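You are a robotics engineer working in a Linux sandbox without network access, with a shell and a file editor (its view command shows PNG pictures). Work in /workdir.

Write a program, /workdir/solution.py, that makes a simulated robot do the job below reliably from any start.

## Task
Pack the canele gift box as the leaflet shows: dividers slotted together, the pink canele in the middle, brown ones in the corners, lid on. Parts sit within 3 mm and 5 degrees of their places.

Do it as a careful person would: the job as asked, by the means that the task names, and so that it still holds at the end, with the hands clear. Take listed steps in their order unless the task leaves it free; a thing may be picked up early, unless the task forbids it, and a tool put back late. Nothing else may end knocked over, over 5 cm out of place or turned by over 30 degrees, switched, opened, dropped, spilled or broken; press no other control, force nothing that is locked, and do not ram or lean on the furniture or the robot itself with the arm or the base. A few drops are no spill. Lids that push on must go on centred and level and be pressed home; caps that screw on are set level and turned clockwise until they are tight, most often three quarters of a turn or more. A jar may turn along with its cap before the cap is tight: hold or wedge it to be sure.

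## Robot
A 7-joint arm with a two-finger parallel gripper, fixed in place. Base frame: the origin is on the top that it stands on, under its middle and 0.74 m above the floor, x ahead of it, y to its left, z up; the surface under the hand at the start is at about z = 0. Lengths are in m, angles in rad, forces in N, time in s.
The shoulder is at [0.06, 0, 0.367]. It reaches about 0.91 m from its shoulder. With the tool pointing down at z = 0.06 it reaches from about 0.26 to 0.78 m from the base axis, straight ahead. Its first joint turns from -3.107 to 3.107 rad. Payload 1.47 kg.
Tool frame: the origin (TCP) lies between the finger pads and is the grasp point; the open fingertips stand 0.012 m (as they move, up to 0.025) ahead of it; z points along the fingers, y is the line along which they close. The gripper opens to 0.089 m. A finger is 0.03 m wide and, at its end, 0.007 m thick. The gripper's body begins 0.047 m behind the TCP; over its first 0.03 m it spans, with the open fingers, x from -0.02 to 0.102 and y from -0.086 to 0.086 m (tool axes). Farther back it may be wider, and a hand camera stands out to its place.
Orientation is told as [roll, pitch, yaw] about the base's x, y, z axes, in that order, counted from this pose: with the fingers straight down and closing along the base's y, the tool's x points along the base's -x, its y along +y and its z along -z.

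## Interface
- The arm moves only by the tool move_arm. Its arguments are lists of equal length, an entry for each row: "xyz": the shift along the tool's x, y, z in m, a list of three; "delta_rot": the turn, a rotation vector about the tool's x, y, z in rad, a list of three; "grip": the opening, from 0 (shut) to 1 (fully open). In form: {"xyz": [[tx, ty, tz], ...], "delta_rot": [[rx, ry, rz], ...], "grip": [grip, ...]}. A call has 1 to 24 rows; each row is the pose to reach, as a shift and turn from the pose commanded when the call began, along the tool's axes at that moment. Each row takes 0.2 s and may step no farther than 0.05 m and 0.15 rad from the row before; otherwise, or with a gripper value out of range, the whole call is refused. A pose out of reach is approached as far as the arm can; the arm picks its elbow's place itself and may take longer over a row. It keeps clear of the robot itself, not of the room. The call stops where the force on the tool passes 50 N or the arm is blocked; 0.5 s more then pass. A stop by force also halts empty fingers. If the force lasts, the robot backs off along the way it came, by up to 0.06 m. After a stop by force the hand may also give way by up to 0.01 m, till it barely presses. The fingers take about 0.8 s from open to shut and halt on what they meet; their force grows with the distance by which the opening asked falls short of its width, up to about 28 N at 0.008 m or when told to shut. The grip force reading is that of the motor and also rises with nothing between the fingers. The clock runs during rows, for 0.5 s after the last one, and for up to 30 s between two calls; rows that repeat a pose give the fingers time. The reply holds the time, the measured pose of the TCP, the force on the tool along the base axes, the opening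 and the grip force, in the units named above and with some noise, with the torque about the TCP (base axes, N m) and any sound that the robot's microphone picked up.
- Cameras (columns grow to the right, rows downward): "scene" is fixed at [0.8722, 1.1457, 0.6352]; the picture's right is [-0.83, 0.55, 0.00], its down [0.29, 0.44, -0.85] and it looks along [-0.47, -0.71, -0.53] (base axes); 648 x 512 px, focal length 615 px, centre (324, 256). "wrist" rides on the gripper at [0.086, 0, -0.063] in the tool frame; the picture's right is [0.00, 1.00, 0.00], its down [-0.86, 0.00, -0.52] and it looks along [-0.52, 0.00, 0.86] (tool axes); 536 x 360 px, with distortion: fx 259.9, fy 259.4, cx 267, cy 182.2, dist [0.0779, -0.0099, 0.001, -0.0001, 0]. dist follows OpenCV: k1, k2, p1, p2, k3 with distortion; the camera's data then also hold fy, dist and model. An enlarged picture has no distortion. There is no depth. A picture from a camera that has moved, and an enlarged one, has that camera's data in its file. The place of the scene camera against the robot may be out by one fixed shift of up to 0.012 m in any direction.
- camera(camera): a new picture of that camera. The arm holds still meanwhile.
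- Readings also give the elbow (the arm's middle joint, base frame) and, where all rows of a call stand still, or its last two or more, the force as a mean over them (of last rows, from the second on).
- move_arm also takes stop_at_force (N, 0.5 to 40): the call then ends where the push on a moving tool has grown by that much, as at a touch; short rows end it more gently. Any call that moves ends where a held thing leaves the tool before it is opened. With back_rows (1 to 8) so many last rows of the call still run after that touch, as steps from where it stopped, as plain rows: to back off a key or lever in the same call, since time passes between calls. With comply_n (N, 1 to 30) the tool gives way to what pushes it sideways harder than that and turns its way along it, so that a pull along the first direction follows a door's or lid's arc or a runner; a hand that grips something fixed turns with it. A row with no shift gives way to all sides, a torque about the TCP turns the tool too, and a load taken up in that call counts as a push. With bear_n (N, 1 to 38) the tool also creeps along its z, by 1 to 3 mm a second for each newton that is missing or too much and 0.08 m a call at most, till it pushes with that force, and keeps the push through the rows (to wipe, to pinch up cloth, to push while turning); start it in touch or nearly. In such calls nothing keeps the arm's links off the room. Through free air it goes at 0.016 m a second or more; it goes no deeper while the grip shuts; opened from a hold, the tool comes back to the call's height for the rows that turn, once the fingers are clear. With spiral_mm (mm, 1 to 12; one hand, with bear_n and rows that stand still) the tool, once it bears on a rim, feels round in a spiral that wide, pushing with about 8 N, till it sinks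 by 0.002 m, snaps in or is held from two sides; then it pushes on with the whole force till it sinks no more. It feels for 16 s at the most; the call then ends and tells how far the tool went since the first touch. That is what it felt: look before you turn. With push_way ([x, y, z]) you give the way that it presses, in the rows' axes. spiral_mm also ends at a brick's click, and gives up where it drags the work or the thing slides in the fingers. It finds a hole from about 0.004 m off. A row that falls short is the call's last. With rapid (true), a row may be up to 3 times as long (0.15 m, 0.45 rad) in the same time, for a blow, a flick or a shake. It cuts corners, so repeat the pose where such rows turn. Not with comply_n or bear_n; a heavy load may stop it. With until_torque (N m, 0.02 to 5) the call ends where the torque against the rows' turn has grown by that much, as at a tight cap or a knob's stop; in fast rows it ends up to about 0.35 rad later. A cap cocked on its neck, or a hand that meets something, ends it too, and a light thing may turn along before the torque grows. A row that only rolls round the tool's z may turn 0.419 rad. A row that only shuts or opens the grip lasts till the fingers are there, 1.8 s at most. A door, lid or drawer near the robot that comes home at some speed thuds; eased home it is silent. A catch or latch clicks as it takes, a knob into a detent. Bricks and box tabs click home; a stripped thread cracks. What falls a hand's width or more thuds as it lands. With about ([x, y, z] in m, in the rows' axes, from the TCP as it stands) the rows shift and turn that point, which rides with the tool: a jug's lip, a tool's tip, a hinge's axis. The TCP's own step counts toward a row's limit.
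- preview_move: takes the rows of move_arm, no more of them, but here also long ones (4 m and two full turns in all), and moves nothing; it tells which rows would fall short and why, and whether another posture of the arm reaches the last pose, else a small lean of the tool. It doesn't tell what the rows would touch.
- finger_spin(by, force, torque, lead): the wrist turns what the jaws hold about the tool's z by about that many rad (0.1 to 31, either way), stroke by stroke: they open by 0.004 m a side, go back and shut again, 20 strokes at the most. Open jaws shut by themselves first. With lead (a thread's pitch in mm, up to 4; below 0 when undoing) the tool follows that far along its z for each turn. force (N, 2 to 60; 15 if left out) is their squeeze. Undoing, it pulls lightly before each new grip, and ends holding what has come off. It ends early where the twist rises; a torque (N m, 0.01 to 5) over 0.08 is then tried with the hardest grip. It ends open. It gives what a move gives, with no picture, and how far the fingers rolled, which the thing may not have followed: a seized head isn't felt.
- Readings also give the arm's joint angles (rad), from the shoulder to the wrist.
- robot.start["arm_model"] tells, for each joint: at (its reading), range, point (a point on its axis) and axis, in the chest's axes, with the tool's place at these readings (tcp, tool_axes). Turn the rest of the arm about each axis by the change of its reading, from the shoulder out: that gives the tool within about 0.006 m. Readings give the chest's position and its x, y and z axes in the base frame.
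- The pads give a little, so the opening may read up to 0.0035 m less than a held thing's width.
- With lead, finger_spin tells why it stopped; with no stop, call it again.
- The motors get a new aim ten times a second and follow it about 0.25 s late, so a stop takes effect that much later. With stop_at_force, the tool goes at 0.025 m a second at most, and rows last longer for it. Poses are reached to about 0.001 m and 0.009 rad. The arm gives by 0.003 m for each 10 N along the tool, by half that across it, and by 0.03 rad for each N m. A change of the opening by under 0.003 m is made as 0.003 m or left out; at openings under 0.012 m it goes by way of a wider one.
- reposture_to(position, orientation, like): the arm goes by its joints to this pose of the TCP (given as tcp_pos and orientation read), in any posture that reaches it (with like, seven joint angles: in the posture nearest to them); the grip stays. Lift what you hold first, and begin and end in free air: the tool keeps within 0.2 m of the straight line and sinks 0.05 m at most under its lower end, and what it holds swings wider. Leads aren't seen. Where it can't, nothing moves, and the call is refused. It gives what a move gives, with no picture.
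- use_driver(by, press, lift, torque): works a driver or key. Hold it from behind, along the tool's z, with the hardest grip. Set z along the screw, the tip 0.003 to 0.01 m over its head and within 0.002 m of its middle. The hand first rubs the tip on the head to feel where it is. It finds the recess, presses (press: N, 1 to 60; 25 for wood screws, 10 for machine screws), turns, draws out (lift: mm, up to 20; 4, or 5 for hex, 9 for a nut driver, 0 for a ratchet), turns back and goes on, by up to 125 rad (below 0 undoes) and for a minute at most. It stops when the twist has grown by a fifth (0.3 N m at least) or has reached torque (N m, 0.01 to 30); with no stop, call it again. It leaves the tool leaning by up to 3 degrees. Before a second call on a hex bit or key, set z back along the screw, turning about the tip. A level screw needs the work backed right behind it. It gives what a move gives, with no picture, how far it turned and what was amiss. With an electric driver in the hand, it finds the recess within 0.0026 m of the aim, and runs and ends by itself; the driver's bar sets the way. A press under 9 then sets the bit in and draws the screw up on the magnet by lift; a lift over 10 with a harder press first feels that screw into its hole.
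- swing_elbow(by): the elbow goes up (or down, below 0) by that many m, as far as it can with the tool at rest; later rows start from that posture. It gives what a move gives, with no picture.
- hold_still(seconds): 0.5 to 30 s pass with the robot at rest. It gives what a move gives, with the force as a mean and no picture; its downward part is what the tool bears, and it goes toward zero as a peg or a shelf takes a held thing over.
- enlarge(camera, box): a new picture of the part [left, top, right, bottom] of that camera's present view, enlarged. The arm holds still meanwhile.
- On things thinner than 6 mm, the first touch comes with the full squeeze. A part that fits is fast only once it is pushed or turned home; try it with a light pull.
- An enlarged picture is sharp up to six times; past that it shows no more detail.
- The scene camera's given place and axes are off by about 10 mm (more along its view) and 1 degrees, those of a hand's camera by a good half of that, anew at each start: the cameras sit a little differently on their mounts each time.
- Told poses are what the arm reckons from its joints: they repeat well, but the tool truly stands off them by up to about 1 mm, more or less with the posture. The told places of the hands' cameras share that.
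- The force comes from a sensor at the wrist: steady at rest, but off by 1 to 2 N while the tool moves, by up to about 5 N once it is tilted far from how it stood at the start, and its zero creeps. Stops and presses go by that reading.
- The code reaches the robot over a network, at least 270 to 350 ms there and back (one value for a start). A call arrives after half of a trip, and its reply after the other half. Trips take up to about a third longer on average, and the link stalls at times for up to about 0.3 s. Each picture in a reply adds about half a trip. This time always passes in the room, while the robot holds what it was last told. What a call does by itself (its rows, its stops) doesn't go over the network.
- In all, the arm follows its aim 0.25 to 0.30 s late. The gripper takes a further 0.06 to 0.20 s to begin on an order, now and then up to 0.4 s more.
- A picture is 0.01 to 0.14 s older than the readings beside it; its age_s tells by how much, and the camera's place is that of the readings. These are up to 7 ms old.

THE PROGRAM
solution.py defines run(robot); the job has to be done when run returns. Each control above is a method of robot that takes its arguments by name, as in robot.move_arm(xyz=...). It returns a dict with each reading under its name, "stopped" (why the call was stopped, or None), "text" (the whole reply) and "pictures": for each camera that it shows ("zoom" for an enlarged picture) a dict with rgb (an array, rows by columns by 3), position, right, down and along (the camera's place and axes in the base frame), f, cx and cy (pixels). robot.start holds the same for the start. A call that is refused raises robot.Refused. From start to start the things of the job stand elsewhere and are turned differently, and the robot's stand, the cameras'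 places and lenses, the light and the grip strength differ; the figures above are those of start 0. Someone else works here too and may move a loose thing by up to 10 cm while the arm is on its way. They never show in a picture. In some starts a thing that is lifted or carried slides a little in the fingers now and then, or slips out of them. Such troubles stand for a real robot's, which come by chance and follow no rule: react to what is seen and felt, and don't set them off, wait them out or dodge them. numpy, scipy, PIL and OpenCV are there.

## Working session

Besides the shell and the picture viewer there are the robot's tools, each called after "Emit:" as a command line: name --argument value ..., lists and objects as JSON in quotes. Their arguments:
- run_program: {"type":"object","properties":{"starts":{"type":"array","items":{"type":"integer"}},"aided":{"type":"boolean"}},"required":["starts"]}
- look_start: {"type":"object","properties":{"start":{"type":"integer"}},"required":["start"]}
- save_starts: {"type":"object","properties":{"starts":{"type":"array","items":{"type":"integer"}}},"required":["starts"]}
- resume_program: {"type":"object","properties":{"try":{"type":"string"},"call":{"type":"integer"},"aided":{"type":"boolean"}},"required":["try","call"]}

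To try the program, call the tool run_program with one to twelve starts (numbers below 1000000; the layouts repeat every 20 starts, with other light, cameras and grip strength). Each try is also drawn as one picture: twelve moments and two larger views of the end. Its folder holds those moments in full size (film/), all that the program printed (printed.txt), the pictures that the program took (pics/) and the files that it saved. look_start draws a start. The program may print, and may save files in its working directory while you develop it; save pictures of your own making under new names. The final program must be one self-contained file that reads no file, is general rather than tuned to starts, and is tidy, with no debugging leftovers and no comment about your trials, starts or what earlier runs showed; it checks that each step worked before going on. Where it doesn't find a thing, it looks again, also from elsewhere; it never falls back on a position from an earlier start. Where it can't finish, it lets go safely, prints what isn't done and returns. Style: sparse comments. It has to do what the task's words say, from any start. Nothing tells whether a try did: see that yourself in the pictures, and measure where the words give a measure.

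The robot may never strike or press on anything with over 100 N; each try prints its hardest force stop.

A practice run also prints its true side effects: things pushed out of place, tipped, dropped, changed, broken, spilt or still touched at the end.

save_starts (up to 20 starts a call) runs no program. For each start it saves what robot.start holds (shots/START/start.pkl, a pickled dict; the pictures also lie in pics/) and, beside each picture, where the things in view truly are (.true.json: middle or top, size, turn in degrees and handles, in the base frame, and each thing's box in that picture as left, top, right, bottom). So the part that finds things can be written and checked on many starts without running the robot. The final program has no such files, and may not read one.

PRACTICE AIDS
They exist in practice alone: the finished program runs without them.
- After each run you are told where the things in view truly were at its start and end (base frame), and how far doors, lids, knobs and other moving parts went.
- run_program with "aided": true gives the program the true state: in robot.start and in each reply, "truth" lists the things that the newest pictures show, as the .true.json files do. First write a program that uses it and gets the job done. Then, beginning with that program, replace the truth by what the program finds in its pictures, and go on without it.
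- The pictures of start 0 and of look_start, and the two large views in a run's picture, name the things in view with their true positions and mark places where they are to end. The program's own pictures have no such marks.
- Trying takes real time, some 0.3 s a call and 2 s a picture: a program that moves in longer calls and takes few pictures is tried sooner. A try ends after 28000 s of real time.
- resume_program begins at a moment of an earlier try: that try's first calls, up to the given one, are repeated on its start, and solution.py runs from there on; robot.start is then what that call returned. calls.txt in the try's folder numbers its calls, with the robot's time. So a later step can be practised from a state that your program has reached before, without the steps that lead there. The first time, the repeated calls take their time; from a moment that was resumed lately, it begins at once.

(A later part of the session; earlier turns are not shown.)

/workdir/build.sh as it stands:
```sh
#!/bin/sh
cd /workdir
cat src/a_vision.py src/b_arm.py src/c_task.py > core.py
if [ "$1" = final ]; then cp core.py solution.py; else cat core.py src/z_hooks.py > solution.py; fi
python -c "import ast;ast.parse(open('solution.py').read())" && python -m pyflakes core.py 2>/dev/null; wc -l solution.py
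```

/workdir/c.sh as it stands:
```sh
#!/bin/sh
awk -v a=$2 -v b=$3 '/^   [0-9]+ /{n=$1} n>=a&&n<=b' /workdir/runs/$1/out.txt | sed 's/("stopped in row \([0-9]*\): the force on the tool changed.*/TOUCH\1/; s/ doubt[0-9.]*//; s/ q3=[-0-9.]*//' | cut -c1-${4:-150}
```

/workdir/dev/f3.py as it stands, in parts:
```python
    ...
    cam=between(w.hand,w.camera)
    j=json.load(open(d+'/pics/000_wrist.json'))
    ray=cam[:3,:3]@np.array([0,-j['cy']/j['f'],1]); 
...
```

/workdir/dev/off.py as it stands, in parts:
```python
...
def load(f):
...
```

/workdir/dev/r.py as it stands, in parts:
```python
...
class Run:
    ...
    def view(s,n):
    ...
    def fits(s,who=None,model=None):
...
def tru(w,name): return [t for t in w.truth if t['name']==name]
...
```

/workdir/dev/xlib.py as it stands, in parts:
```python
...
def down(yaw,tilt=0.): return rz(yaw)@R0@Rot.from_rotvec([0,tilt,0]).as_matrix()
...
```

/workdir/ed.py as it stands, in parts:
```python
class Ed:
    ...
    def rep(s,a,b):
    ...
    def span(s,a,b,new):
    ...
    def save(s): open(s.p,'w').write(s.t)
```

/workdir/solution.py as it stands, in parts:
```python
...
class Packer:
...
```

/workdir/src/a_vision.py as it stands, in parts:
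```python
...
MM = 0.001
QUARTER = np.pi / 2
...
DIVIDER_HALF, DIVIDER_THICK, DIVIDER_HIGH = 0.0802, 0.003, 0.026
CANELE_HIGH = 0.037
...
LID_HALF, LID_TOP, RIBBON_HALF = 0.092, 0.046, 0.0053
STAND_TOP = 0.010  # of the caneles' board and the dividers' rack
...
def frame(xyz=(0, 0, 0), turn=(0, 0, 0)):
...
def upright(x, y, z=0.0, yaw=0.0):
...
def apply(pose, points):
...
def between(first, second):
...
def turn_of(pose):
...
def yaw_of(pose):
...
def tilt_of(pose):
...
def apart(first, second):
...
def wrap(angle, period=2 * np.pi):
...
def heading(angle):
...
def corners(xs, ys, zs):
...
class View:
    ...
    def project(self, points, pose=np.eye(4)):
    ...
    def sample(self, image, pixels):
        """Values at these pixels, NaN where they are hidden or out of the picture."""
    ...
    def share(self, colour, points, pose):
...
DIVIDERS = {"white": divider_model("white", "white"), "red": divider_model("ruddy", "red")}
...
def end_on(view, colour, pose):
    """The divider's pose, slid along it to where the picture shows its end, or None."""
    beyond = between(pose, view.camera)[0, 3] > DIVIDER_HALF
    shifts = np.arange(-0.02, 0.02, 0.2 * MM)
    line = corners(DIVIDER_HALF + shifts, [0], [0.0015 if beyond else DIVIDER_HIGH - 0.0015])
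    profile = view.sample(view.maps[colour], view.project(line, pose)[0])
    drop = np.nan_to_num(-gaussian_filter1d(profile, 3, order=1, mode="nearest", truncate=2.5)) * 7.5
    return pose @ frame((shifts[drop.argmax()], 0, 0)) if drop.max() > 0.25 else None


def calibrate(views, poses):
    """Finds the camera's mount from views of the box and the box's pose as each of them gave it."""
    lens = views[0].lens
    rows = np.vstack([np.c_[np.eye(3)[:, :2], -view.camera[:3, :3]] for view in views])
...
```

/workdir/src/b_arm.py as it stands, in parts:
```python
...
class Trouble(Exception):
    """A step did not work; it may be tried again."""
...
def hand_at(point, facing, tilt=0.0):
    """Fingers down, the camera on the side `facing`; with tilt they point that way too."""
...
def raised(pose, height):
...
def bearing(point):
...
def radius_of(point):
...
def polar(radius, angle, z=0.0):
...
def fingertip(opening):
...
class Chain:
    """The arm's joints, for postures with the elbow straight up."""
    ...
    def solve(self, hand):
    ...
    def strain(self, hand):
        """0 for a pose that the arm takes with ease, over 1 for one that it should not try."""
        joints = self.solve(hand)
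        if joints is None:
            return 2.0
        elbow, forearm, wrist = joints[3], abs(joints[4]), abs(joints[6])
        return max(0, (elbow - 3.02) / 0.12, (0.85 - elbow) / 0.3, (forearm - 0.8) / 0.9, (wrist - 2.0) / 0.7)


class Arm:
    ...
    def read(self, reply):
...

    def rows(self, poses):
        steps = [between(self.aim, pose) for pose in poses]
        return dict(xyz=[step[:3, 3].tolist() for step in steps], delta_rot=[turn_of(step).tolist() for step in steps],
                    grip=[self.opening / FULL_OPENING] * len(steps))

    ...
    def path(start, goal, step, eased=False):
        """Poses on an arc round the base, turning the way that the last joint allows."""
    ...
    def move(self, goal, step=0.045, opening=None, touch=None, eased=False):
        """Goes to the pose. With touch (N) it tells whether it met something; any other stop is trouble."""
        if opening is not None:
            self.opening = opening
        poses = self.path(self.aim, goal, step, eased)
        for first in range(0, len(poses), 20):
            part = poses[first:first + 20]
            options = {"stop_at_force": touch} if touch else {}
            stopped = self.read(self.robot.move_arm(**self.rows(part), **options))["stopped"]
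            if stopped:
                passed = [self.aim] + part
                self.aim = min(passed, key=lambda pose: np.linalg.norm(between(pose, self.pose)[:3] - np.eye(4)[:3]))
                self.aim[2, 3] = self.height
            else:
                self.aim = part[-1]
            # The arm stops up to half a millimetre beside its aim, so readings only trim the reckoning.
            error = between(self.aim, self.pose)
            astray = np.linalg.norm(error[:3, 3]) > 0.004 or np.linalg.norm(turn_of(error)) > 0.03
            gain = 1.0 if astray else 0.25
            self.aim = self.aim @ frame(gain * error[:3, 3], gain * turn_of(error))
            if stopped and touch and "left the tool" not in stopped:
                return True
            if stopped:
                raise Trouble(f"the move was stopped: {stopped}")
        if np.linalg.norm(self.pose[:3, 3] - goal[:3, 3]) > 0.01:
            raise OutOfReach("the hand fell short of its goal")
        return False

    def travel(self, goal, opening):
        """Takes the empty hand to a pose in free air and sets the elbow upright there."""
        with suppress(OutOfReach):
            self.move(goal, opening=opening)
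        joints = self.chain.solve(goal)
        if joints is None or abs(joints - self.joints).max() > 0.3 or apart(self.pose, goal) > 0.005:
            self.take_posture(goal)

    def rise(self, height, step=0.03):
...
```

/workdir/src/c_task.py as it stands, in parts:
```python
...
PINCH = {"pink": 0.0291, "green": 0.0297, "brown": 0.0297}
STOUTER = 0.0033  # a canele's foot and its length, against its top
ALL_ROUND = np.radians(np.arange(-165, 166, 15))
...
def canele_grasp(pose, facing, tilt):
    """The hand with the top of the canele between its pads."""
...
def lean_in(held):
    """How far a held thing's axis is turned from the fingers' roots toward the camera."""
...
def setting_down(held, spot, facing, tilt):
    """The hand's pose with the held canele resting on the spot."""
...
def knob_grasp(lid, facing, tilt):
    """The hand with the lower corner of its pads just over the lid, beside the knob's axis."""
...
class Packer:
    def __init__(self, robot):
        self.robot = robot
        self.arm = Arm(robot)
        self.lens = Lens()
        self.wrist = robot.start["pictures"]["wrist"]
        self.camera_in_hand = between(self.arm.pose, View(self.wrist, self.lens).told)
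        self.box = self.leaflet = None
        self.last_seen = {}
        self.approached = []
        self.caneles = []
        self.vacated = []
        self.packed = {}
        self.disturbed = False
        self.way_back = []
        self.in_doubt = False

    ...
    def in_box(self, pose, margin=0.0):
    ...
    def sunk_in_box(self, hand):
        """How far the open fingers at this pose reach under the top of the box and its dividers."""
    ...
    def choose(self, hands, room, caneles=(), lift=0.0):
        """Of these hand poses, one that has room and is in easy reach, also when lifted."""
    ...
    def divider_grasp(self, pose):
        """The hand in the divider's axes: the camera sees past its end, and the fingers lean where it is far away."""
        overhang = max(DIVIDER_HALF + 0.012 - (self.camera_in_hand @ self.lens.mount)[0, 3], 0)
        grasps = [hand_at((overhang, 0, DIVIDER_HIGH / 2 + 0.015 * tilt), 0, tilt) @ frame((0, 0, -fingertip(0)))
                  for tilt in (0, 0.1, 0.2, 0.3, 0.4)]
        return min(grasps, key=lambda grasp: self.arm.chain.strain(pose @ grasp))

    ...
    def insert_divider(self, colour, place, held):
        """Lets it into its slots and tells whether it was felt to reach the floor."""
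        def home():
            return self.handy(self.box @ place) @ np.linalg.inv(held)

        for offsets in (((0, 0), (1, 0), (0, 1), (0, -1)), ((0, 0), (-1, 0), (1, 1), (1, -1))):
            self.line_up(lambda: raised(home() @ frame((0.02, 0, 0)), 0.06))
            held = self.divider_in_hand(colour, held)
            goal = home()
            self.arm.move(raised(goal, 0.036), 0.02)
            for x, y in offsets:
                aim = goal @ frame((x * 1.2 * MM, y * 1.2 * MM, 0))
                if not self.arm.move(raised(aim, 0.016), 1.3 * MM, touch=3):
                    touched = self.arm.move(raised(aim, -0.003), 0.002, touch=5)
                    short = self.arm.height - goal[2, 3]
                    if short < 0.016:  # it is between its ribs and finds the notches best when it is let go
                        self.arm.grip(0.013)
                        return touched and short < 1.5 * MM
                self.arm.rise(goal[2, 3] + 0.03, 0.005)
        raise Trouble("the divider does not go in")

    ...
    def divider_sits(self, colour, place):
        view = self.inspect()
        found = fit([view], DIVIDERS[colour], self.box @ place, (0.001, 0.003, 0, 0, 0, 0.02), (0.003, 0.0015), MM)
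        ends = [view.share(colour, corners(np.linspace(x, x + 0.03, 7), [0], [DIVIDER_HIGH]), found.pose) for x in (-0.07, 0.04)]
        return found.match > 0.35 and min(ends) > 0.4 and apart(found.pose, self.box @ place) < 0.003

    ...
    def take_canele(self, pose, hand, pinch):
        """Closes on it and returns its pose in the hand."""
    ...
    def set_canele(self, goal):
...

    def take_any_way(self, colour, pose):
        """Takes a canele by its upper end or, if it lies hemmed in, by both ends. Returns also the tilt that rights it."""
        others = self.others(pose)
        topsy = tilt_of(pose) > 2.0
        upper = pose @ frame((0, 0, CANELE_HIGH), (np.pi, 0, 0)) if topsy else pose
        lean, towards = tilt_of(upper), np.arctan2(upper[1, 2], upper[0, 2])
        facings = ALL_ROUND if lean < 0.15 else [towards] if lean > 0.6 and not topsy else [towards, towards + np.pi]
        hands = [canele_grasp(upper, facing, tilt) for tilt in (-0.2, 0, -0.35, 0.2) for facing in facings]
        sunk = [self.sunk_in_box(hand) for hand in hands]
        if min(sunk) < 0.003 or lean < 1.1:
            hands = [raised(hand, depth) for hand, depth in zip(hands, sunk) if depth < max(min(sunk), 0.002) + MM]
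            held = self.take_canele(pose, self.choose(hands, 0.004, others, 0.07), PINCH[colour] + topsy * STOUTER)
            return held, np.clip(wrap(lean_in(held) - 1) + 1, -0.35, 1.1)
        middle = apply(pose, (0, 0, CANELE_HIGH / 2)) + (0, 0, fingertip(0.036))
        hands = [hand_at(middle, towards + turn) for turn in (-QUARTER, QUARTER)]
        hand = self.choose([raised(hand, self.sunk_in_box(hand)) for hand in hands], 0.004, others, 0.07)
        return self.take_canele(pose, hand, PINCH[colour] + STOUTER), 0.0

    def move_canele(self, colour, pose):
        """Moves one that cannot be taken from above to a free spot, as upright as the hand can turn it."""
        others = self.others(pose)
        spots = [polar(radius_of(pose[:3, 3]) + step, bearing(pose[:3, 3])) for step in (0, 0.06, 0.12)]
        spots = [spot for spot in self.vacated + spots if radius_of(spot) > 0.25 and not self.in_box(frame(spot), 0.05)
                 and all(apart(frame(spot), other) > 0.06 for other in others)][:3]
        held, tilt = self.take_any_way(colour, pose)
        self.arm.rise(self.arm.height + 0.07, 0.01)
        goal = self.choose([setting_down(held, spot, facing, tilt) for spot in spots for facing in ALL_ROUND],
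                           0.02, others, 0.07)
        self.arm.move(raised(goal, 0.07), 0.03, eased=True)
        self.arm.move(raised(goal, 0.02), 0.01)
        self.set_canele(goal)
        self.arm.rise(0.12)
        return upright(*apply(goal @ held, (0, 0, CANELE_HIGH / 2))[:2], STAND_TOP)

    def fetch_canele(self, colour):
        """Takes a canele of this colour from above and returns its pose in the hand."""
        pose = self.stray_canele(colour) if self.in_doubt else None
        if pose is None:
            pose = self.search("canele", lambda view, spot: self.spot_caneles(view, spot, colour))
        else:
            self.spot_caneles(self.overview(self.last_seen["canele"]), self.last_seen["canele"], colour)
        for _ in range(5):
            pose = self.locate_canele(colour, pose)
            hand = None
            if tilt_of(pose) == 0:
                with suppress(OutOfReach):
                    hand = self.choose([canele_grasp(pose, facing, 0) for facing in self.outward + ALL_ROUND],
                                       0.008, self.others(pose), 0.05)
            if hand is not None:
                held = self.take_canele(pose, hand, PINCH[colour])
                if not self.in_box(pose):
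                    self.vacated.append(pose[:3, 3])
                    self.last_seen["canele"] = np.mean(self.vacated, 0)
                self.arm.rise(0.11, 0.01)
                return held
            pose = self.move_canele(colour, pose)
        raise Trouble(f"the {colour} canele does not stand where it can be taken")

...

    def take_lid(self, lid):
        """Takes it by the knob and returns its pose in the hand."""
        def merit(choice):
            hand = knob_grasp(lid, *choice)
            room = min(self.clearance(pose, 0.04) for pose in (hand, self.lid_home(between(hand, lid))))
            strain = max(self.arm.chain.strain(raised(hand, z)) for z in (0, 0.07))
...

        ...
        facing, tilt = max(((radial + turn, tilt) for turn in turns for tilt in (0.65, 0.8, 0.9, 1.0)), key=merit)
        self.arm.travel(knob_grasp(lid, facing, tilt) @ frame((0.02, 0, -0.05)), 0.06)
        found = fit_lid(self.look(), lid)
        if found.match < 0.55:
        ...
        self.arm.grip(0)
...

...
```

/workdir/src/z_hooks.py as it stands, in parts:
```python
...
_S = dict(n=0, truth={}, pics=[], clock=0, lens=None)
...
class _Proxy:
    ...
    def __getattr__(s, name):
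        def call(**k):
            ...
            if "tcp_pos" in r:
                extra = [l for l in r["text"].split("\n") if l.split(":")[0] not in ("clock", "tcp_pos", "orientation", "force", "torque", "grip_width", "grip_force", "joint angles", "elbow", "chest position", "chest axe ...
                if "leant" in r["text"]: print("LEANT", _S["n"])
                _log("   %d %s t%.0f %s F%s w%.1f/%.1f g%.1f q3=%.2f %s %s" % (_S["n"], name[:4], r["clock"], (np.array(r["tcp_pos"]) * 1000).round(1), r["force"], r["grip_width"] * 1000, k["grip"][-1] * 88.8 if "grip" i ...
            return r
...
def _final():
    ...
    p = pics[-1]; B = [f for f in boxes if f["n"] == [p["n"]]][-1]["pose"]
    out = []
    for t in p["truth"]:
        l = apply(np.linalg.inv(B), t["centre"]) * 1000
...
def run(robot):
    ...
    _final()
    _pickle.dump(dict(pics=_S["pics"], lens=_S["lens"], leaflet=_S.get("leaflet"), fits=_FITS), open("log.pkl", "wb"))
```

```bash
cd /workdir && cat dev/e9.py | head -30; cat > dev/f4.py <<'E'
from r import *
st=pickle.load(open('/workdir/shots/0/start.pkl','rb'))
print(np.array(st['arm_model']['range']).round(2).tolist())
ch=Chain(st)
np.set_printoptions(suppress=True,precision=2,linewidth=200)
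for r in (0.25,0.32,0.38,0.45,0.5):
  for tilt in (0.7,1.1):
    for d in (0,0.3,1.57,2.0,2.3,2.6):
        h=hand_at(polar(r,0.3,0.055),0.3+d,tilt)
        q=ch.solve(h)
        print(r,tilt,d,None if q is None else q, round(ch.strain(h),2))
E
cd dev && python f4.py
```

```text
from r import *
import time
np.set_printoptions(suppress=True,linewidth=200,precision=2)
class Rb: start=pickle.load(open('/workdir/shots/19/start.pkl','rb'))
P=Packer(Rb); P.box=upright(.326,.381,0,.15); P.leaflet=upright(.19,.40,0,0.); ch=P.arm.chain
t=time.time()
for c in ((.225,.055),(.225,.13),(.225,.205),(.3,.055),(.234,.035)):
    pose=upright(*c,.01); row=[]
    for f in (lambda:P.choose([vantage(pose[:3,3],.19,a,.35) for a in P.outward+ALL_ROUND],.02),lambda:P.choose([vantage(pose[:3,3],.16,a,k) for k in(-.2,-.35) for a in P.outward+ALL_ROUND],.02),lambda:P.choose([canele_grasp(pose,a,0) for a in P.outward+ALL_ROUND],.008,[],.05),lambda:P.choose([canele_grasp(pose,a,k) for k in (-.2,0,-.35,.2) for a in ALL_ROUND],.004,[],.07)):
        try: h=f(); row.append('y%.1f t%.2f s%.2f'%(yaw_of(h),np.pi-tilt_of(h),ch.strain(h)))
        except OutOfReach: row.append('-')
    print(c,row)
print(time.time()-t)
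for p in ((.414,.631),(.49,.574),(.45,.70),(.3,.54)):
    pose=P.handy(upright(*p,.01)); g=P.divider_grasp(pose); print(p,np.pi-tilt_of(g),ch.strain(pose@g),g[:3,3])
for k in range(20):
    tr=json.load(open(glob.glob('/workdir/shots/%d/pics/*scene*.true.json'%k)[0])); tr=tr if isinstance(tr,list) else tr['things']
    lid=[t for t in tr if 'lid' in t['name']]
    if lid:
        L=upright(*lid[0]['centre'][:2]); print(k,'%.2f'%radius_of(L[:3,3]),[round(ch.strain(knob_grasp(L,bearing(L[:3,3]),t)),1) for t in(.65,.8,.9,1.)],end='; ')
[[-3.05, 3.05], [-2.02, 2.06], [-3.05, 3.05], [-0.05, 3.16], [-3.05, 3.05], [-1.66, 3.11], [-3.05, 3.05]]
0.25 0.7 0 [ 0.3   1.17 -0.    3.02  0.   -1.74  0.  ] 0
0.25 0.7 0.3 [-0.16  1.07 -0.    3.04 -0.46 -1.52 -0.61] 0.16
0.25 0.7 1.57 [-0.1   0.34 -0.    2.7   1.07  0.74 -3.  ] 1.43
0.25 0.7 2.0 [-0.04  0.4   0.    2.57  0.68  0.83 -2.97] 1.39
0.25 0.7 2.3 [ 0.04  0.44  0.    2.49  0.47  0.89 -2.99] 1.42
0.25 0.7 2.6 [ 0.12  0.46 -0.    2.43  0.29  0.94 -3.03] 1.47
0.25 1.1 0 [ 0.3   1.64  0.    2.71  0.   -2.31  0.  ] 0
0.25 1.1 0.3 [ 1.9  -1.85 -0.    4.31  1.68 -1.04 -0.77] 10.78
0.25 1.1 1.57 [-0.35  0.63 -0.    2.47  0.91  1.13 -3.1 ] 1.57
0.25 1.1 2.0 [-0.19  0.69  0.    2.27  0.6   1.24 -3.03] 1.47
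0.25 1.1 2.3 [-0.07  0.74  0.    2.16  0.43  1.32 -3.03] 1.47
0.25 1.1 2.6 [ 0.06  0.78 -0.    2.06  0.27  1.39 -3.05] 1.51
0.32 0.7 0 [ 0.3   0.9  -0.    2.93  0.   -1.39  0.  ] 0
0.32 0.7 0.3 [-0.02  0.85 -0.    2.92 -0.41 -1.26 -0.37] 0
0.32 0.7 1.57 [-0.03  0.43 -0.    2.5   1.04  0.79 -2.87] 1.24
0.32 0.7 2.0 [ 0.01  0.51  0.    2.35  0.66  0.91 -2.87] 1.24
0.32 0.7 2.3 [ 0.07  0.55 -0.    2.25  0.46  0.99 -2.91] 1.3
0.32 0.7 2.6 [ 0.14  0.59 -0.    2.17  0.28  1.06 -2.98] 1.4
0.32 1.1 0 [ 0.3   1.41  0.    2.68  0.   -2.04  0.  ] 0
0.32 1.1 0.3 [-0.16  0.59  0.    2.9   2.47  1.36 -3.38] 1.97
0.32 1.1 1.57 [-0.24  0.69  0.    2.29  0.97  1.19 -2.99] 1.41
0.32 1.1 2.0 [-0.13  0.79  0.    2.05  0.64  1.34 -2.94] 1.34
0.32 1.1 2.3 [-0.03  0.85 -0.    1.9   0.46  1.45 -2.95] 1.36
0.32 1.1 2.6 [ 0.08  0.91 -0.    1.77  0.29  1.54 -3.  ] 1.43
0.38 0.7 0 [ 0.3   0.79 -0.    2.81  0.   -1.16  0.  ] 0
0.38 0.7 0.3 [ 0.22  0.37  0.    2.62  2.68  0.57 -3.04] 2.09
0.38 0.7 1.57 [ 0.01  0.53  0.    2.32  1.    0.83 -2.75] 1.07
0.38 0.7 2.0 [ 0.04  0.61  0.    2.14  0.64  0.99 -2.78] 1.12
0.38 0.7 2.3 [ 0.09  0.67  0.    2.02  0.44  1.09 -2.85] 1.21
0.38 0.7 2.6 [ 0.16  0.71 -0.    1.93  0.27  1.18 -2.94] 1.34
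0.38 1.1 0 [ 0.3   1.26 -0.    2.61  0.   -1.83  0.  ] 0
0.38 1.1 0.3 [ 0.    0.57  0.    2.76  2.59  1.26 -3.25] 1.98
0.38 1.1 1.57 [-0.18  0.76 -0.    2.11  1.    1.24 -2.89] 1.27
0.38 1.1 2.0 [-0.09  0.89  0.    1.83  0.66  1.43 -2.85] 1.22
0.38 1.1 2.3 [-0.    0.97  0.    1.63  0.48  1.57 -2.88] 1.25
0.38 1.1 2.6 [ 0.1   1.05  0.    1.47  0.3   1.69 -2.94] 1.35
0.45 0.7 0 [ 0.3   0.75 -0.    2.63  0.   -0.94  0.  ] 0
0.45 0.7 0.3 [ 0.26  0.48 -0.    2.39  2.63  0.46 -2.94] 2.03
0.45 0.7 1.57 [ 0.04  0.65 -0.    2.09  0.94  0.88 -2.62] 0.88
0.45 0.7 2.0 [ 0.06  0.75  0.    1.87  0.61  1.09 -2.68] 0.97
0.45 0.7 2.3 [ 0.11  0.82  0.    1.72  0.43  1.22 -2.77] 1.1
0.45 0.7 2.6 [ 0.17  0.88 -0.    1.59  0.27  1.33 -2.88] 1.26
0.45 1.1 0 [ 0.3   1.15 -0.    2.48  0.   -1.59  0.  ] 0
0.45 1.1 0.3 [ 0.1   0.6   0.    2.56  2.65  1.12 -3.15] 2.05
0.45 1.1 1.57 [-0.12  0.87  0.    1.87  1.01  1.29 -2.76] 1.09
0.45 1.1 2.0 [-0.05  1.04  0.    1.52  0.69  1.54 -2.74] 1.05
0.45 1.1 2.3 [ 0.02  1.17  0.    1.24  0.5   1.74 -2.77] 1.1
0.45 1.1 2.6 [ 0.11  1.31 -0.    0.95  0.34  1.93 -2.85] 1.22
0.5 0.7 0 [ 0.3   0.76 -0.    2.48  0.   -0.8   0.  ] 0
0.5 0.7 0.3 [ 0.28  0.57  0.    2.21  2.56  0.38 -2.84] 1.95
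0.5 0.7 1.57 [ 0.06  0.74  0.    1.9   0.9   0.93 -2.52] 0.75
0.5 0.7 2.0 [ 0.08  0.87  0.    1.64  0.59  1.18 -2.61] 0.87
0.5 0.7 2.3 [ 0.12  0.96  0.    1.45  0.42  1.34 -2.71] 1.01
0.5 0.7 2.6 [ 0.17  1.04 -0.    1.29  0.27  1.47 -2.84] 1.2
0.5 1.1 0 [ 0.3   1.12 -0.    2.36  0.   -1.44  0.  ] 0
0.5 1.1 0.3 [ 0.14  0.65  0.    2.41  2.66  1.02 -3.1 ] 2.07
0.5 1.1 1.57 [-0.09  0.96 -0.    1.68  1.02  1.33 -2.67] 0.96
0.5 1.1 2.0 [-0.03  1.18  0.    1.23  0.7   1.64 -2.64] 0.91
0.5 1.1 2.3 [ 0.03  1.41  0.    0.78  0.54  1.93 -2.65] 0.93
0.5 1.1 2.6 None 2.0
```

```bash
cd /workdir && cat > dev/f5.py <<'E'
from r import *
for d in sorted(glob.glob('/workdir/runs/0[12][0-9]_start*')):
    try: L=pickle.load(open(d+'/log.pkl','rb'))
    except Exception: continue
    last={}; out=[]
    for p in L['pics']:
        for t in p['truth'] or []:
            if t['name'] in ('paulownia box','wooden box lid','divider board','canele board','canele box leaflet'):
                c=np.array(t['centre'])
                if t['name'] in last and np.linalg.norm((c-last[t['name']])[:2])>0.012 and p['width']>0.035 and not (t['name']=='wooden box lid' and c[2]>0.04):
                    out.append('%s@%d %s'%(t['name'][-9:],p['n'],((c-last[t['name']])[:2]*1000).round()))
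                last[t['name']]=c
    txt=open(d+'/out.txt').read()
    print(os.path.basename(d),out[:4],[l[8:60] for l in txt.split('\n') if l.startswith('TROUBLE') and 'no longer' in l][:2])
E
cd dev && python f5.py
```

```text
Traceback (most recent call last):
  File "/workdir/dev/f5.py", line 6, in <module>
    for p in L['pics']:
             ~^^^^^^^^
TypeError: list indices must be integers or slices, not str
```

```bash
cd /workdir/dev && sed -i 's/    last={}; out=\[\]/    if not isinstance(L,dict): continue\n    last={}; out=[]/' f5.py && python f5.py
```

```text
012_start1 [] []
017_start1 [] []
018_start20 [] []
018_start22 [] []
018_start23 [] ['pack_canele the brown canele is no longer there call']
018_start24 [] []
018_start28 [] []
018_start33 [] []
018_start39 [] []
018_start46 [] []
019_start31 [] []
019_start38 [] []
019_start43 [] []
019_start59 [] []
020_start31 [] []
020_start32 [] []
020_start34 ['n box lid@332 [-66.  23.]'] ['pack_lid the lid is no longer there call 332']
020_start35 [] []
020_start36 [] []
020_start37 [] []
020_start38 [] []
020_start42 [] []
020_start44 [] []
020_start46 [] []
020_start48 [] []
020_start59 [] ['pack_canele the brown canele is no longer there call', 'pack_canele the brown canele is no longer there call']
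025_start31 ['n box lid@389 [85. -7.]'] ['pack_lid the lid is no longer there call 389']
025_start35 [] []
025_start36 [] []
025_start38 [] []
025_start40 [] []
025_start41 ['ownia box@240 [15. 35.]', 'x leaflet@240 [ 25. -11.]'] []
025_start44 [] []
025_start45 [] []
025_start46 [] []
025_start47 [] []
025_start53 [] []
025_start59 [] []
```

```bash
cd /workdir && cat ed.py && cp -r src src_v4 && cat > /tmp/e1.py <<'E'
import sys; sys.path.insert(0,'/workdir')
from ed import Ed
a=Ed('src/a_vision.py')
a.rep('''    shifts = np.arange(-0.02, 0.02, 0.2 * MM)
    line = corners(DIVIDER_HALF + shifts, [0], [0.0015 if beyond else DIVIDER_HIGH - 0.0015])
    profile = view.sample(view.maps[colour], view.project(line, pose)[0])
    drop = np.nan_to_num(-gaussian_filter1d(profile, 3, order=1, mode="nearest", truncate=2.5)) * 7.5
    return pose @ frame((shifts[drop.argmax()], 0, 0)) if drop.max() > 0.25 else None
''','''    shifts = np.arange(-0.02, 0.02, 0.2 * MM)
    lines = corners(DIVIDER_HALF + shifts, (-0.0045, 0, 0.0045), [0.0015 if beyond else DIVIDER_HIGH - 0.0015])
    profile = view.sample(view.maps[colour], view.project(lines, pose)[0]).reshape(-1, 3) @ (-0.5, 1, -0.5)
    drop = np.nan_to_num(-gaussian_filter1d(profile, 3, order=1, mode="nearest", truncate=2.5)) * 7.5
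    if drop.max() < 0.25:
        return None
    # The end face is darker than the top, so the outermost edge counts and not the strongest.
    last = shifts[drop > 0.2 * drop.max()][-1]
    return pose @ frame((shifts[(drop * (shifts > last - 1.7 * MM)).argmax()], 0, 0))
''')
a.save()
b=Ed('src/b_arm.py')
b.rep('''        elbow, forearm, wrist = joints[3], abs(joints[4]), abs(joints[6])
        return max(0, (elbow - 3.02) / 0.12, (0.85 - elbow) / 0.3, (forearm - 0.8) / 0.9, (wrist - 2.0) / 0.7)
''','''        elbow, forearm, wrist, roll = joints[3], abs(joints[4]), joints[5], abs(joints[6])
        return max(0, (elbow - 3.02) / 0.12, (0.85 - elbow) / 0.3, (forearm - 0.8) / 0.9, (-1.3 - wrist) / 0.3, (roll - 2.0) / 0.9)
''')
b.rep('''                self.aim = part[-1]
            # The arm stops up to half a millimetre beside its aim, so readings only trim the reckoning.
            error = between(self.aim, self.pose)
            astray = np.linalg.norm(error[:3, 3]) > 0.004 or np.linalg.norm(turn_of(error)) > 0.03
            gain = 1.0 if astray else 0.25
''','''                self.aim = part[-1]
                if self.astray():
                    self.read(self.robot.hold_still(seconds=1))
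            # The arm stops up to half a millimetre beside its aim, so readings only trim the reckoning.
            error = between(self.aim, self.pose)
            gain = 1.0 if self.astray() else 0.25
''')
b.rep('''    def rows(self, poses):''','''    def astray(self):
        error = between(self.aim, self.pose)
        return np.linalg.norm(error[:3, 3]) > 0.004 or np.linalg.norm(turn_of(error)) > 0.03

    def rows(self, poses):''')
b.rep('''    def travel(self, goal, opening):
        """Takes the empty hand to a pose in free air and sets the elbow upright there."""
        with suppress(OutOfReach):
            self.move(goal, opening=opening)
''','''    def travel(self, goal, opening=None):
        """Goes to a pose in free air and sets the elbow upright there."""
        with suppress(OutOfReach):
            self.move(goal, 0.03 if self.holding else 0.045, opening, eased=self.holding)
''')
b.save()
c=Ed('src/c_task.py')
c.rep("STOUTER = 0.0033","STOUTER = 0.004")
c.rep("overhang = max(DIVIDER_HALF + 0.012 - ","overhang = max(DIVIDER_HALF + 0.005 - ")
c.rep('''        for offsets in (((0, 0), (1, 0), (0, 1), (0, -1)), ((0, 0), (-1, 0), (1, 1), (1, -1))):''',
'''        for offsets in (((0, 0), (1, 0), (-1, 0), (0, 1), (0, -1)), ((0, 0), (1, 1), (1, -1), (-1, 1), (-1, -1)),
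                        ((0, 0), (2, 0), (-2, 0), (3, 0), (-3, 0))):''')
c.rep("if short < 0.016:  #","if short < 0.018:  #")
c.span('''    def take_any_way(self, colour, pose):''','''    def fetch_canele(self, colour):''','''    def take_any_way(self, colour, pose):
        """Takes a canele by its upper end or else, if it lies, by both ends. Returns also the tilt that rights it."""
        others = self.others(pose)
        topsy = tilt_of(pose) > 2.0
        upper = pose @ frame((0, 0, CANELE_HIGH), (np.pi, 0, 0)) if topsy else pose
        lean, towards = tilt_of(upper), np.arctan2(upper[1, 2], upper[0, 2])
        facings = ALL_ROUND if lean < 0.15 else [towards] if lean > 0.6 and not topsy else [towards, towards + np.pi]
        hands = [canele_grasp(upper, facing, tilt) for tilt in (-0.35, -0.2, 0, 0.2) for facing in facings]
        hands = [hand for hand in hands if self.arm.chain.strain(hand) < 0.9]
        sunk = [self.sunk_in_box(hand) for hand in hands]
        if hands and (min(sunk) < 0.003 or lean < 1.1):
            hands = [raised(hand, depth) for hand, depth in zip(hands, sunk) if depth < max(min(sunk), 0.002) + MM]
            held = self.take_canele(pose, self.choose(hands, 0.004, others, 0.07), PINCH[colour] + topsy * STOUTER)
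            # It comes upright by itself from half a radian.
            lean = wrap(lean_in(held) - 1) + 1
            return held, 0.75 if topsy else np.clip(lean - np.clip(lean - 0.35, 0, 0.45), -0.35, 1.1)
        middle = apply(pose, (0, 0, CANELE_HIGH / 2)) + (0, 0, fingertip(0.036))
        hands = [hand_at(middle, towards + turn) for turn in (-QUARTER, QUARTER)]
        hand = self.choose([raised(hand, self.sunk_in_box(hand)) for hand in hands], 0.004, others, 0.07)
        return self.take_canele(pose, hand, PINCH[colour] + STOUTER), 0.0

    def move_canele(self, colour, pose):
        """Moves one that cannot be taken from above to a free spot, as upright as the hand can turn it."""
        others = self.others(pose)
        spots = [polar(radius_of(pose[:3, 3]) + step, bearing(pose[:3, 3])) for step in (0, 0.06, 0.12)]
        spots = [spot for spot in self.vacated + spots if radius_of(spot) > 0.25 and not self.in_box(frame(spot), 0.05)
                 and all(apart(frame(spot), other) > 0.06 for other in others)][:4]
        held, tilt = self.take_any_way(colour, pose)
        self.arm.rise(self.arm.height + 0.07, 0.01)
        # A hand that leans far has to point back and aside, or the wrist flips and the elbow swings down.
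        turns = (-2.3, -2.0, -1.7, 1.7, 2.0, 2.3) if tilt > 0.36 else ALL_ROUND
        goal = self.choose([setting_down(held, spot, bearing(spot) + turn, tilt) for spot in spots for turn in turns],
                           0.04, others, 0.07)
        upright_hand = hand_at(goal[:3, 3] + (0, 0, 0.08), yaw_of(goal))
        self.arm.travel(upright_hand)
        self.arm.travel(raised(goal, 0.06))
        self.arm.move(raised(goal, 0.02), 0.01)
        self.set_canele(goal)
        self.arm.rise(goal[2, 3] + 0.06)
        self.arm.travel(upright_hand)
        return upright(*apply(goal @ held, (0, 0, 0.01))[:2], STAND_TOP)

''')
c.rep('''    def take_lid(self, lid):
        """Takes it by the knob and returns its pose in the hand."""
''','''    def draw_lid_in(self, lid):
        """Slides a lid that lies out of reach back the way it was moved, or toward the arm."""
        way = self.lid_first_seen[:3, 3] - lid[:3, 3]
        way = 0.03 * -heading(bearing(lid[:3, 3])) if np.linalg.norm(way) < 0.03 else way * min(1, 0.06 / np.linalg.norm(way))
        inward = -heading(bearing(lid[:3, 3]))
        edge = (LID_HALF - 0.02) / abs(inward @ lid[:3, :3]).max()
        hand = hand_at(lid[:3, 3] + edge * inward + (0, 0, LID_TOP), bearing(lid[:3, 3]), 0.8) @ frame((0.015, 0, -fingertip(0)))
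        self.arm.travel(raised(hand, 0.04), 0)
        self.arm.move(raised(hand, -0.004), 0.002, touch=4)
        self.arm.move(raised(self.arm.aim, -0.002))
        self.arm.move(frame(way * (1, 1, 0)) @ self.arm.aim, 0.005)
        self.arm.rise(0.13)

    def take_lid(self, lid):
        """Takes it by the knob and returns its pose in the hand."""
''')
c.rep('''        self.arm.travel(knob_grasp(lid, facing, tilt) @ frame((0.02, 0, -0.05)), 0.06)
''','''        if self.lid_first_seen is None:
            self.lid_first_seen = lid
        if merit((facing, tilt)) < -1 and radius_of(lid[:3, 3]) > 0.6:
            self.draw_lid_in(lid)
            raise Trouble("the lid is out of reach")
        self.arm.travel(knob_grasp(lid, facing, tilt) @ frame((0.02, 0, -0.05)), 0.06)
''')
c.rep("self.box = self.leaflet = None","self.box = self.leaflet = self.lid_first_seen = None")
c.save()
h=Ed('src/z_hooks.py')
h.rep('''g%.1f q3=%.2f %s %s"''','''g%.1f q=%s e%.2f %s %s"''')
h.rep('''r["joint angles"][2], (''','''",".join("%.1f" % v for v in r["joint angles"][1:]), r["elbow"][2], (''')
h.rep('''"mean force", "joints''','''"mean force", "hardest press of base, trunk or arm so far", "stops so far", "joints''')
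h.rep('''    out = []
''','''    out = []; B = B.copy()
    for t in p["truth"]:
        if t["name"] == "paulownia box": B[:2, 3] = t["centre"][:2]
''')
h.save()
E
python /tmp/e1.py && ./build.sh && sed -i 's/ q3=\[-0-9.\]\*\/\// q3=[-0-9.]*\/\//' c.sh && cd dev && python f2.py | grep old; cat > f6.py <<'E'
from r import *
for colour in ('white','red'):
  A={True:[],False:[]}
  for d in sorted(glob.glob('/workdir/runs/02[05]_start*')):
    R=Run(os.path.basename(d))
    for f in R.fits('divider_sits','div-'+colour):
        n=f['n'][0]; w=R.view(n); pose=f['pose']
        mid=apply(pose,(0,0,.013)); T=tru(w,'box divider')
        there=bool(T) and min(np.linalg.norm(t['centre']-mid) for t in T)<0.004
        e=[min(w.share(c, corners(np.linspace(x, x + 0.03, 7), [0], [z]), pose) for x in (-0.07, 0.04)) for c,z in ((colour,DIVIDER_HIGH),(DIVIDERS[colour].probes[0][0],DIVIDER_HIGH),(DIVIDERS[colour].probes[0][0],DIVIDER_HIGH-0.002))]
        A[there].append([f['match']]+e)
  print(colour,'there',np.sort(A[True],0)[:3].round(2).tolist(),'not',np.sort(A[False],0)[-2:].round(2).tolist(),len(A[False]))
E
python f6.py
```

```text
class Ed:
    def __init__(s,p): s.p='/workdir/'+p; s.t=open(s.p).read()
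    def rep(s,a,b):
        assert s.t.count(a)==1,(s.t.count(a),a); s.t=s.t.replace(a,b)
    def span(s,a,b,new):
        i=s.t.index(a); j=s.t.index(b,i) if b else len(s.t); s.t=s.t[:i]+new+s.t[j:]
    def save(s): open(s.p,'w').write(s.t)
1495 solution.py
fetch white 70 old good med 0.11
fetch red 54 old good med -0.40
divid white 60 old good med 0.60
divid red 56 old good med -0.19
white there [[0.54, 0.95, 0.95, 0.95], [0.56, 0.96, 0.96, 0.95], [0.56, 0.97, 0.97, 0.96]] not [[0.1, 0.01, 0.01, 0.01], [0.13, 0.02, 0.02, 0.02]] 13
red there [[0.63, 0.4, 0.94, 0.99], [0.69, 0.4, 0.97, 1.0], [0.71, 0.46, 0.99, 1.0]] not [[0.0, 0.0, 0.0, 0.0], [0.0, 0.0, 0.0, 0.0]] 10
```

```bash
cd /workdir && cat t46.py; python - <<'E'
import sys; sys.path.insert(0,'/workdir')
from ed import Ed
c=Ed('src/c_task.py')
c.rep('''        ends = [view.share(colour, corners(np.linspace(x, x + 0.03, 7), [0], [DIVIDER_HIGH]), found.pose) for x in (-0.07, 0.04)]
''','''        hue = DIVIDERS[colour].probes[0][0]
        ends = [view.share(hue, corners(np.linspace(x, x + 0.03, 7), [0], [DIVIDER_HIGH - MM]), found.pose) for x in (-0.07, 0.04)]
''')
c.save()
E
./build.sh; head -12 runs/025_start31/out.txt | cut -c1-100; grep "mount" runs/025_start{31,41}/out.txt; ls runs/025_start31/pics | head -5
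```

```text
def run(robot):
    np.set_printoptions(suppress=True, precision=2, linewidth=200)
    arm = Arm(robot); ch = Chain(robot.start)
    def post(goal):
        angles = Rotation.from_matrix(goal[:3, :3] @ TOLD_ZERO).as_euler("xyz")
        r = arm.read(robot.reposture_to(position=goal[:3, 3].tolist(), orientation=angles.tolist(), like=ch.solve(goal).tolist()))
        arm.aim = arm.pose.copy()
    arm.rise(0.36); arm.opening = 0.043
    out = open("out.txt", "w")
    for z in (0.06, 0.14):
      for turn in (0, 1.5, -1.5, 2.6):
        for tilt in ((0, -0.15, -0.3) if turn == 0 else (0, 0.2) if turn == 2.6 else (0,)):
            post(hand_at(polar(0.33, 0.3, 0.14), 0.3 + turn, tilt))
            rs = np.arange(0.26, 0.10, -0.01)
            poses = [hand_at(polar(r, 0.3, z), 0.3 + turn, tilt) for r in rs]
            t = robot.preview_move(**arm.rows(poses))["text"]
            k = int(t.split("(row ")[1].split(":")[0]) - 1 if "would fall short" in t else len(rs) - 1
            q = ch.solve(poses[max(k - 1, 0)])
            W = None if q is None else apply(ch.links(q)[5], ch.points[5])
            print(z, turn, tilt, "last ok r %.2f" % rs[max(k - 1, 0)], q, W is not None and ("W r %.3f z %.3f" % (radius_of(W), W[2])), "neck %.3f" % np.linalg.norm(apply(poses[k - 1], (0, 0, -NECK)) - SHOULDER), t.split("(row ")[-1][:45], file=out)
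1496 solution.py
STEP get_bearings
   1 move t1 [382.8 152.1 360.9] F[0.1, -0.3, -0.1] w88.7/88.7 g0.0 q3=-0.70  
   2 repo t5 [348.4 401.  364.8] F[-0.1, -0.2, 0.1] w88.7/-1.0 g0.1 q3=-0.01  
   4 move t8 [401.3 400.7 336.2] F[0.0, -0.2, 0.0] w88.7/88.8 g0.1 q3=-0.07  
   6 move t13 [380.5 353.9 197.7] F[0.1, -0.2, -0.1] w88.7/88.8 g0.0 q3=-0.20  
   7 move t15 [375.6 344.6 169.7] F[0.4, -0.2, -0.4] w88.7/88.8 g0.0 q3=-0.24  
   9 move t19 [437.8 440.7 200.7] F[-0.5, 0.2, -0.1] w88.7/88.8 g0.1 q3=-0.01  
   11 move t23 [370.7 404.1 170.7] F[0.1, 0.0, -0.1] w88.7/88.8 g0.1 q3=0.29  
   13 move t26 [425.6 414.2 109.5] F[-0.1, -0.1, -0.2] w88.7/88.8 g0.1 q3=-0.04  
   15 move t28 [431.2 344.2 110. ] F[-0.1, -0.2, -0.3] w88.7/88.8 g0.0 q3=-0.06  
  mount [-5.8 -3.1 -9.5] [2.9 0.7 2.3] box [401.8 385.8 0.0 y4.7 t0.0] leaflet [249.8 333.8 0.0 y-1.
STEP pack_divider white
runs/025_start31/out.txt:  mount [-5.8 -3.1 -9.5] [2.9 0.7 2.3] box [401.8 385.8 0.0 y4.7 t0.0] leaflet [249.8 333.8 0.0 y-1.7 t0.0] {'canele': array([0.398, 0.208, 0.01 ])}
runs/025_start41/out.txt:  mount [ 2.7 -0.4 -5.2] [-9.1  2.5 -1.3] box [405.4 372.1 0.0 y-6.6 t0.0] leaflet [247.4 426.1 0.0 y0.9 t0.0] {'canele': array([0.399, 0.206, 0.01 ])}
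000_scene.json
000_scene.png
000_wrist.json
000_wrist.png
003_zoom.json
```

```bash
cd /workdir && cat > mkres.py <<'E'
"""mkres.py RUN CALL CODE: builds a solution.py that goes on from that call with the packer's state restored."""
import sys, base64, pickle, subprocess
sys.path.insert(0,'/workdir/dev')
subprocess.run('./build.sh',shell=True,cwd='/workdir')
from r import *
R=Run(sys.argv[1]); call=int(sys.argv[2]); code=sys.argv[3]
n=max(k for k in R.pics if k<=call); w=R.view(n)
st=pickle.load(open('/workdir/shots/0/start.pkl','rb'))
wr=json.load(open(R.dir+'/pics/000_wrist.json')) if os.path.exists(R.dir+'/pics/000_wrist.json') else R.log['wrist']
wr={k:wr[k] for k in ('position','right','down','along','f','cx','cy')}
S=dict(arm_model=st['arm_model'],chest=list(st['chest position']),wrist=wr,cih=between(w.hand,w.told).tolist(),mount=R.lens.mount.tolist(),tint=list(map(float,R.lens.tint)),box=w.box.tolist(),leaflet=R.log['leaflet'].tolist(),call=call)
src=open('/workdir/solution.py').read()
src=src.replace('#INJECT','''_R = _pickle.loads(__import__("base64").b64decode(%r))
def _run(robot):
    robot.start = dict(robot.start, arm_model=_R["arm_model"], pictures=dict(wrist=dict(_R["wrist"], rgb=np.zeros((360, 536, 3), np.uint8))))
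    robot.start["chest position"] = _R["chest"]; _S["n"] = _R["call"]; _S["wrist"] = _R["wrist"]
    P = Packer(robot); arm = P.arm
    P.camera_in_hand = np.array(_R["cih"]); P.lens.mount = np.array(_R["mount"]); P.lens.tint = np.array(_R["tint"])
    P.box = np.array(_R["box"]); P.leaflet = np.array(_R["leaflet"]); _S["lens"] = (P.lens.mount, P.lens.tint); _S["leaflet"] = P.leaflet
    P.last_seen = dict(canele=apply(P.box, (0, -0.25, 0.01)), divider=apply(P.box, (0, 0.2, 0.01)), lid=apply(P.box, (0, 0.38, 0)))
    P.vacated = []
    if arm.holding: arm.opening = 0 if arm.squeeze > 15 else 0.0297
'''%base64.b64encode(pickle.dumps(S,2)).decode()+''.join('    '+l+'\n' for l in code.split('\n')))
open('/workdir/solution.py','w').write(src)
E
sed -i 's/leaflet=_S.get("leaflet"), fits/leaflet=_S.get("leaflet"), wrist=_S.get("wrist"), fits/' src/z_hooks.py
python mkres.py 025_start31 390 'P.lid_first_seen = upright(0.4097, 0.7719, 0, 0)
P.packed = dict(enumerate(CANELE_PLACES))
P.persist(P.pack_lid)'
```

```text
1496 solution.py
```

Emit:
resume_program --try "025_start31" --call 390 --aided true

```text
start 31: the program ran to its end; ended at 786 s after 46 calls; force stops 0; side effects: none; picture: runs/026_start31/film.png
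truly, at the start (base frame, m): paulownia box middle [0.402, 0.385, 0.016], turned 95.0 degrees; box divider middle [0.386, 0.53, 0.023], turned 173.0 degrees; box divider middle [0.39, 0.564, 0.023], turned 173.0 degrees; box divider middle [0.394, 0.598, 0.023], turned 173.0 degrees; box divider middle [0.398, 0.632, 0.023], turned 173.0 degrees; plain canele middle [0.325, 0.055, 0.029], turned 90.0 degrees; plain canele middle [0.325, 0.13, 0.029], turned 107.0 degrees; plain canele middle [0.325, 0.205, 0.029], turned 124.0 degrees; plain canele middle [0.4, 0.055, 0.029], turned 141.0 degrees; matcha canele middle [0.4, 0.13, 0.029], turned 158.0 degrees; matcha canele middle [0.4, 0.205, 0.029], turned 175.0 degrees; matcha canele middle [0.456, -0.023, 0.017], turned 165.0 degrees; matcha canele middle [0.475, 0.13, 0.029], turned -151.0 degrees; berry canele middle [0.475, 0.205, 0.029], turned -134.0 degrees; wooden box lid middle [0.407, 0.77, 0.036], turned 92.0 degrees; canele board middle [0.4, 0.13, 0.005], turned 90.0 degrees
truly, at the end (base frame, m): paulownia box middle [0.404, 0.386, 0.016], turned 95.0 degrees; wooden box lid middle [0.404, 0.386, 0.042], turned 95.0 degrees; canele box leaflet middle [0.159, 0.408, 0.133], turned 88.0 degrees; divider board middle [0.392, 0.581, 0.01], turned 83.0 degrees; canele board middle [0.4, 0.13, 0.005], turned 90.0 degrees
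T 404 pack_lid the lid is out of reach
off 0.9 1.8 1.4 0.6 0.7 0.8 1.0 1.4 1.1 calls 436
```

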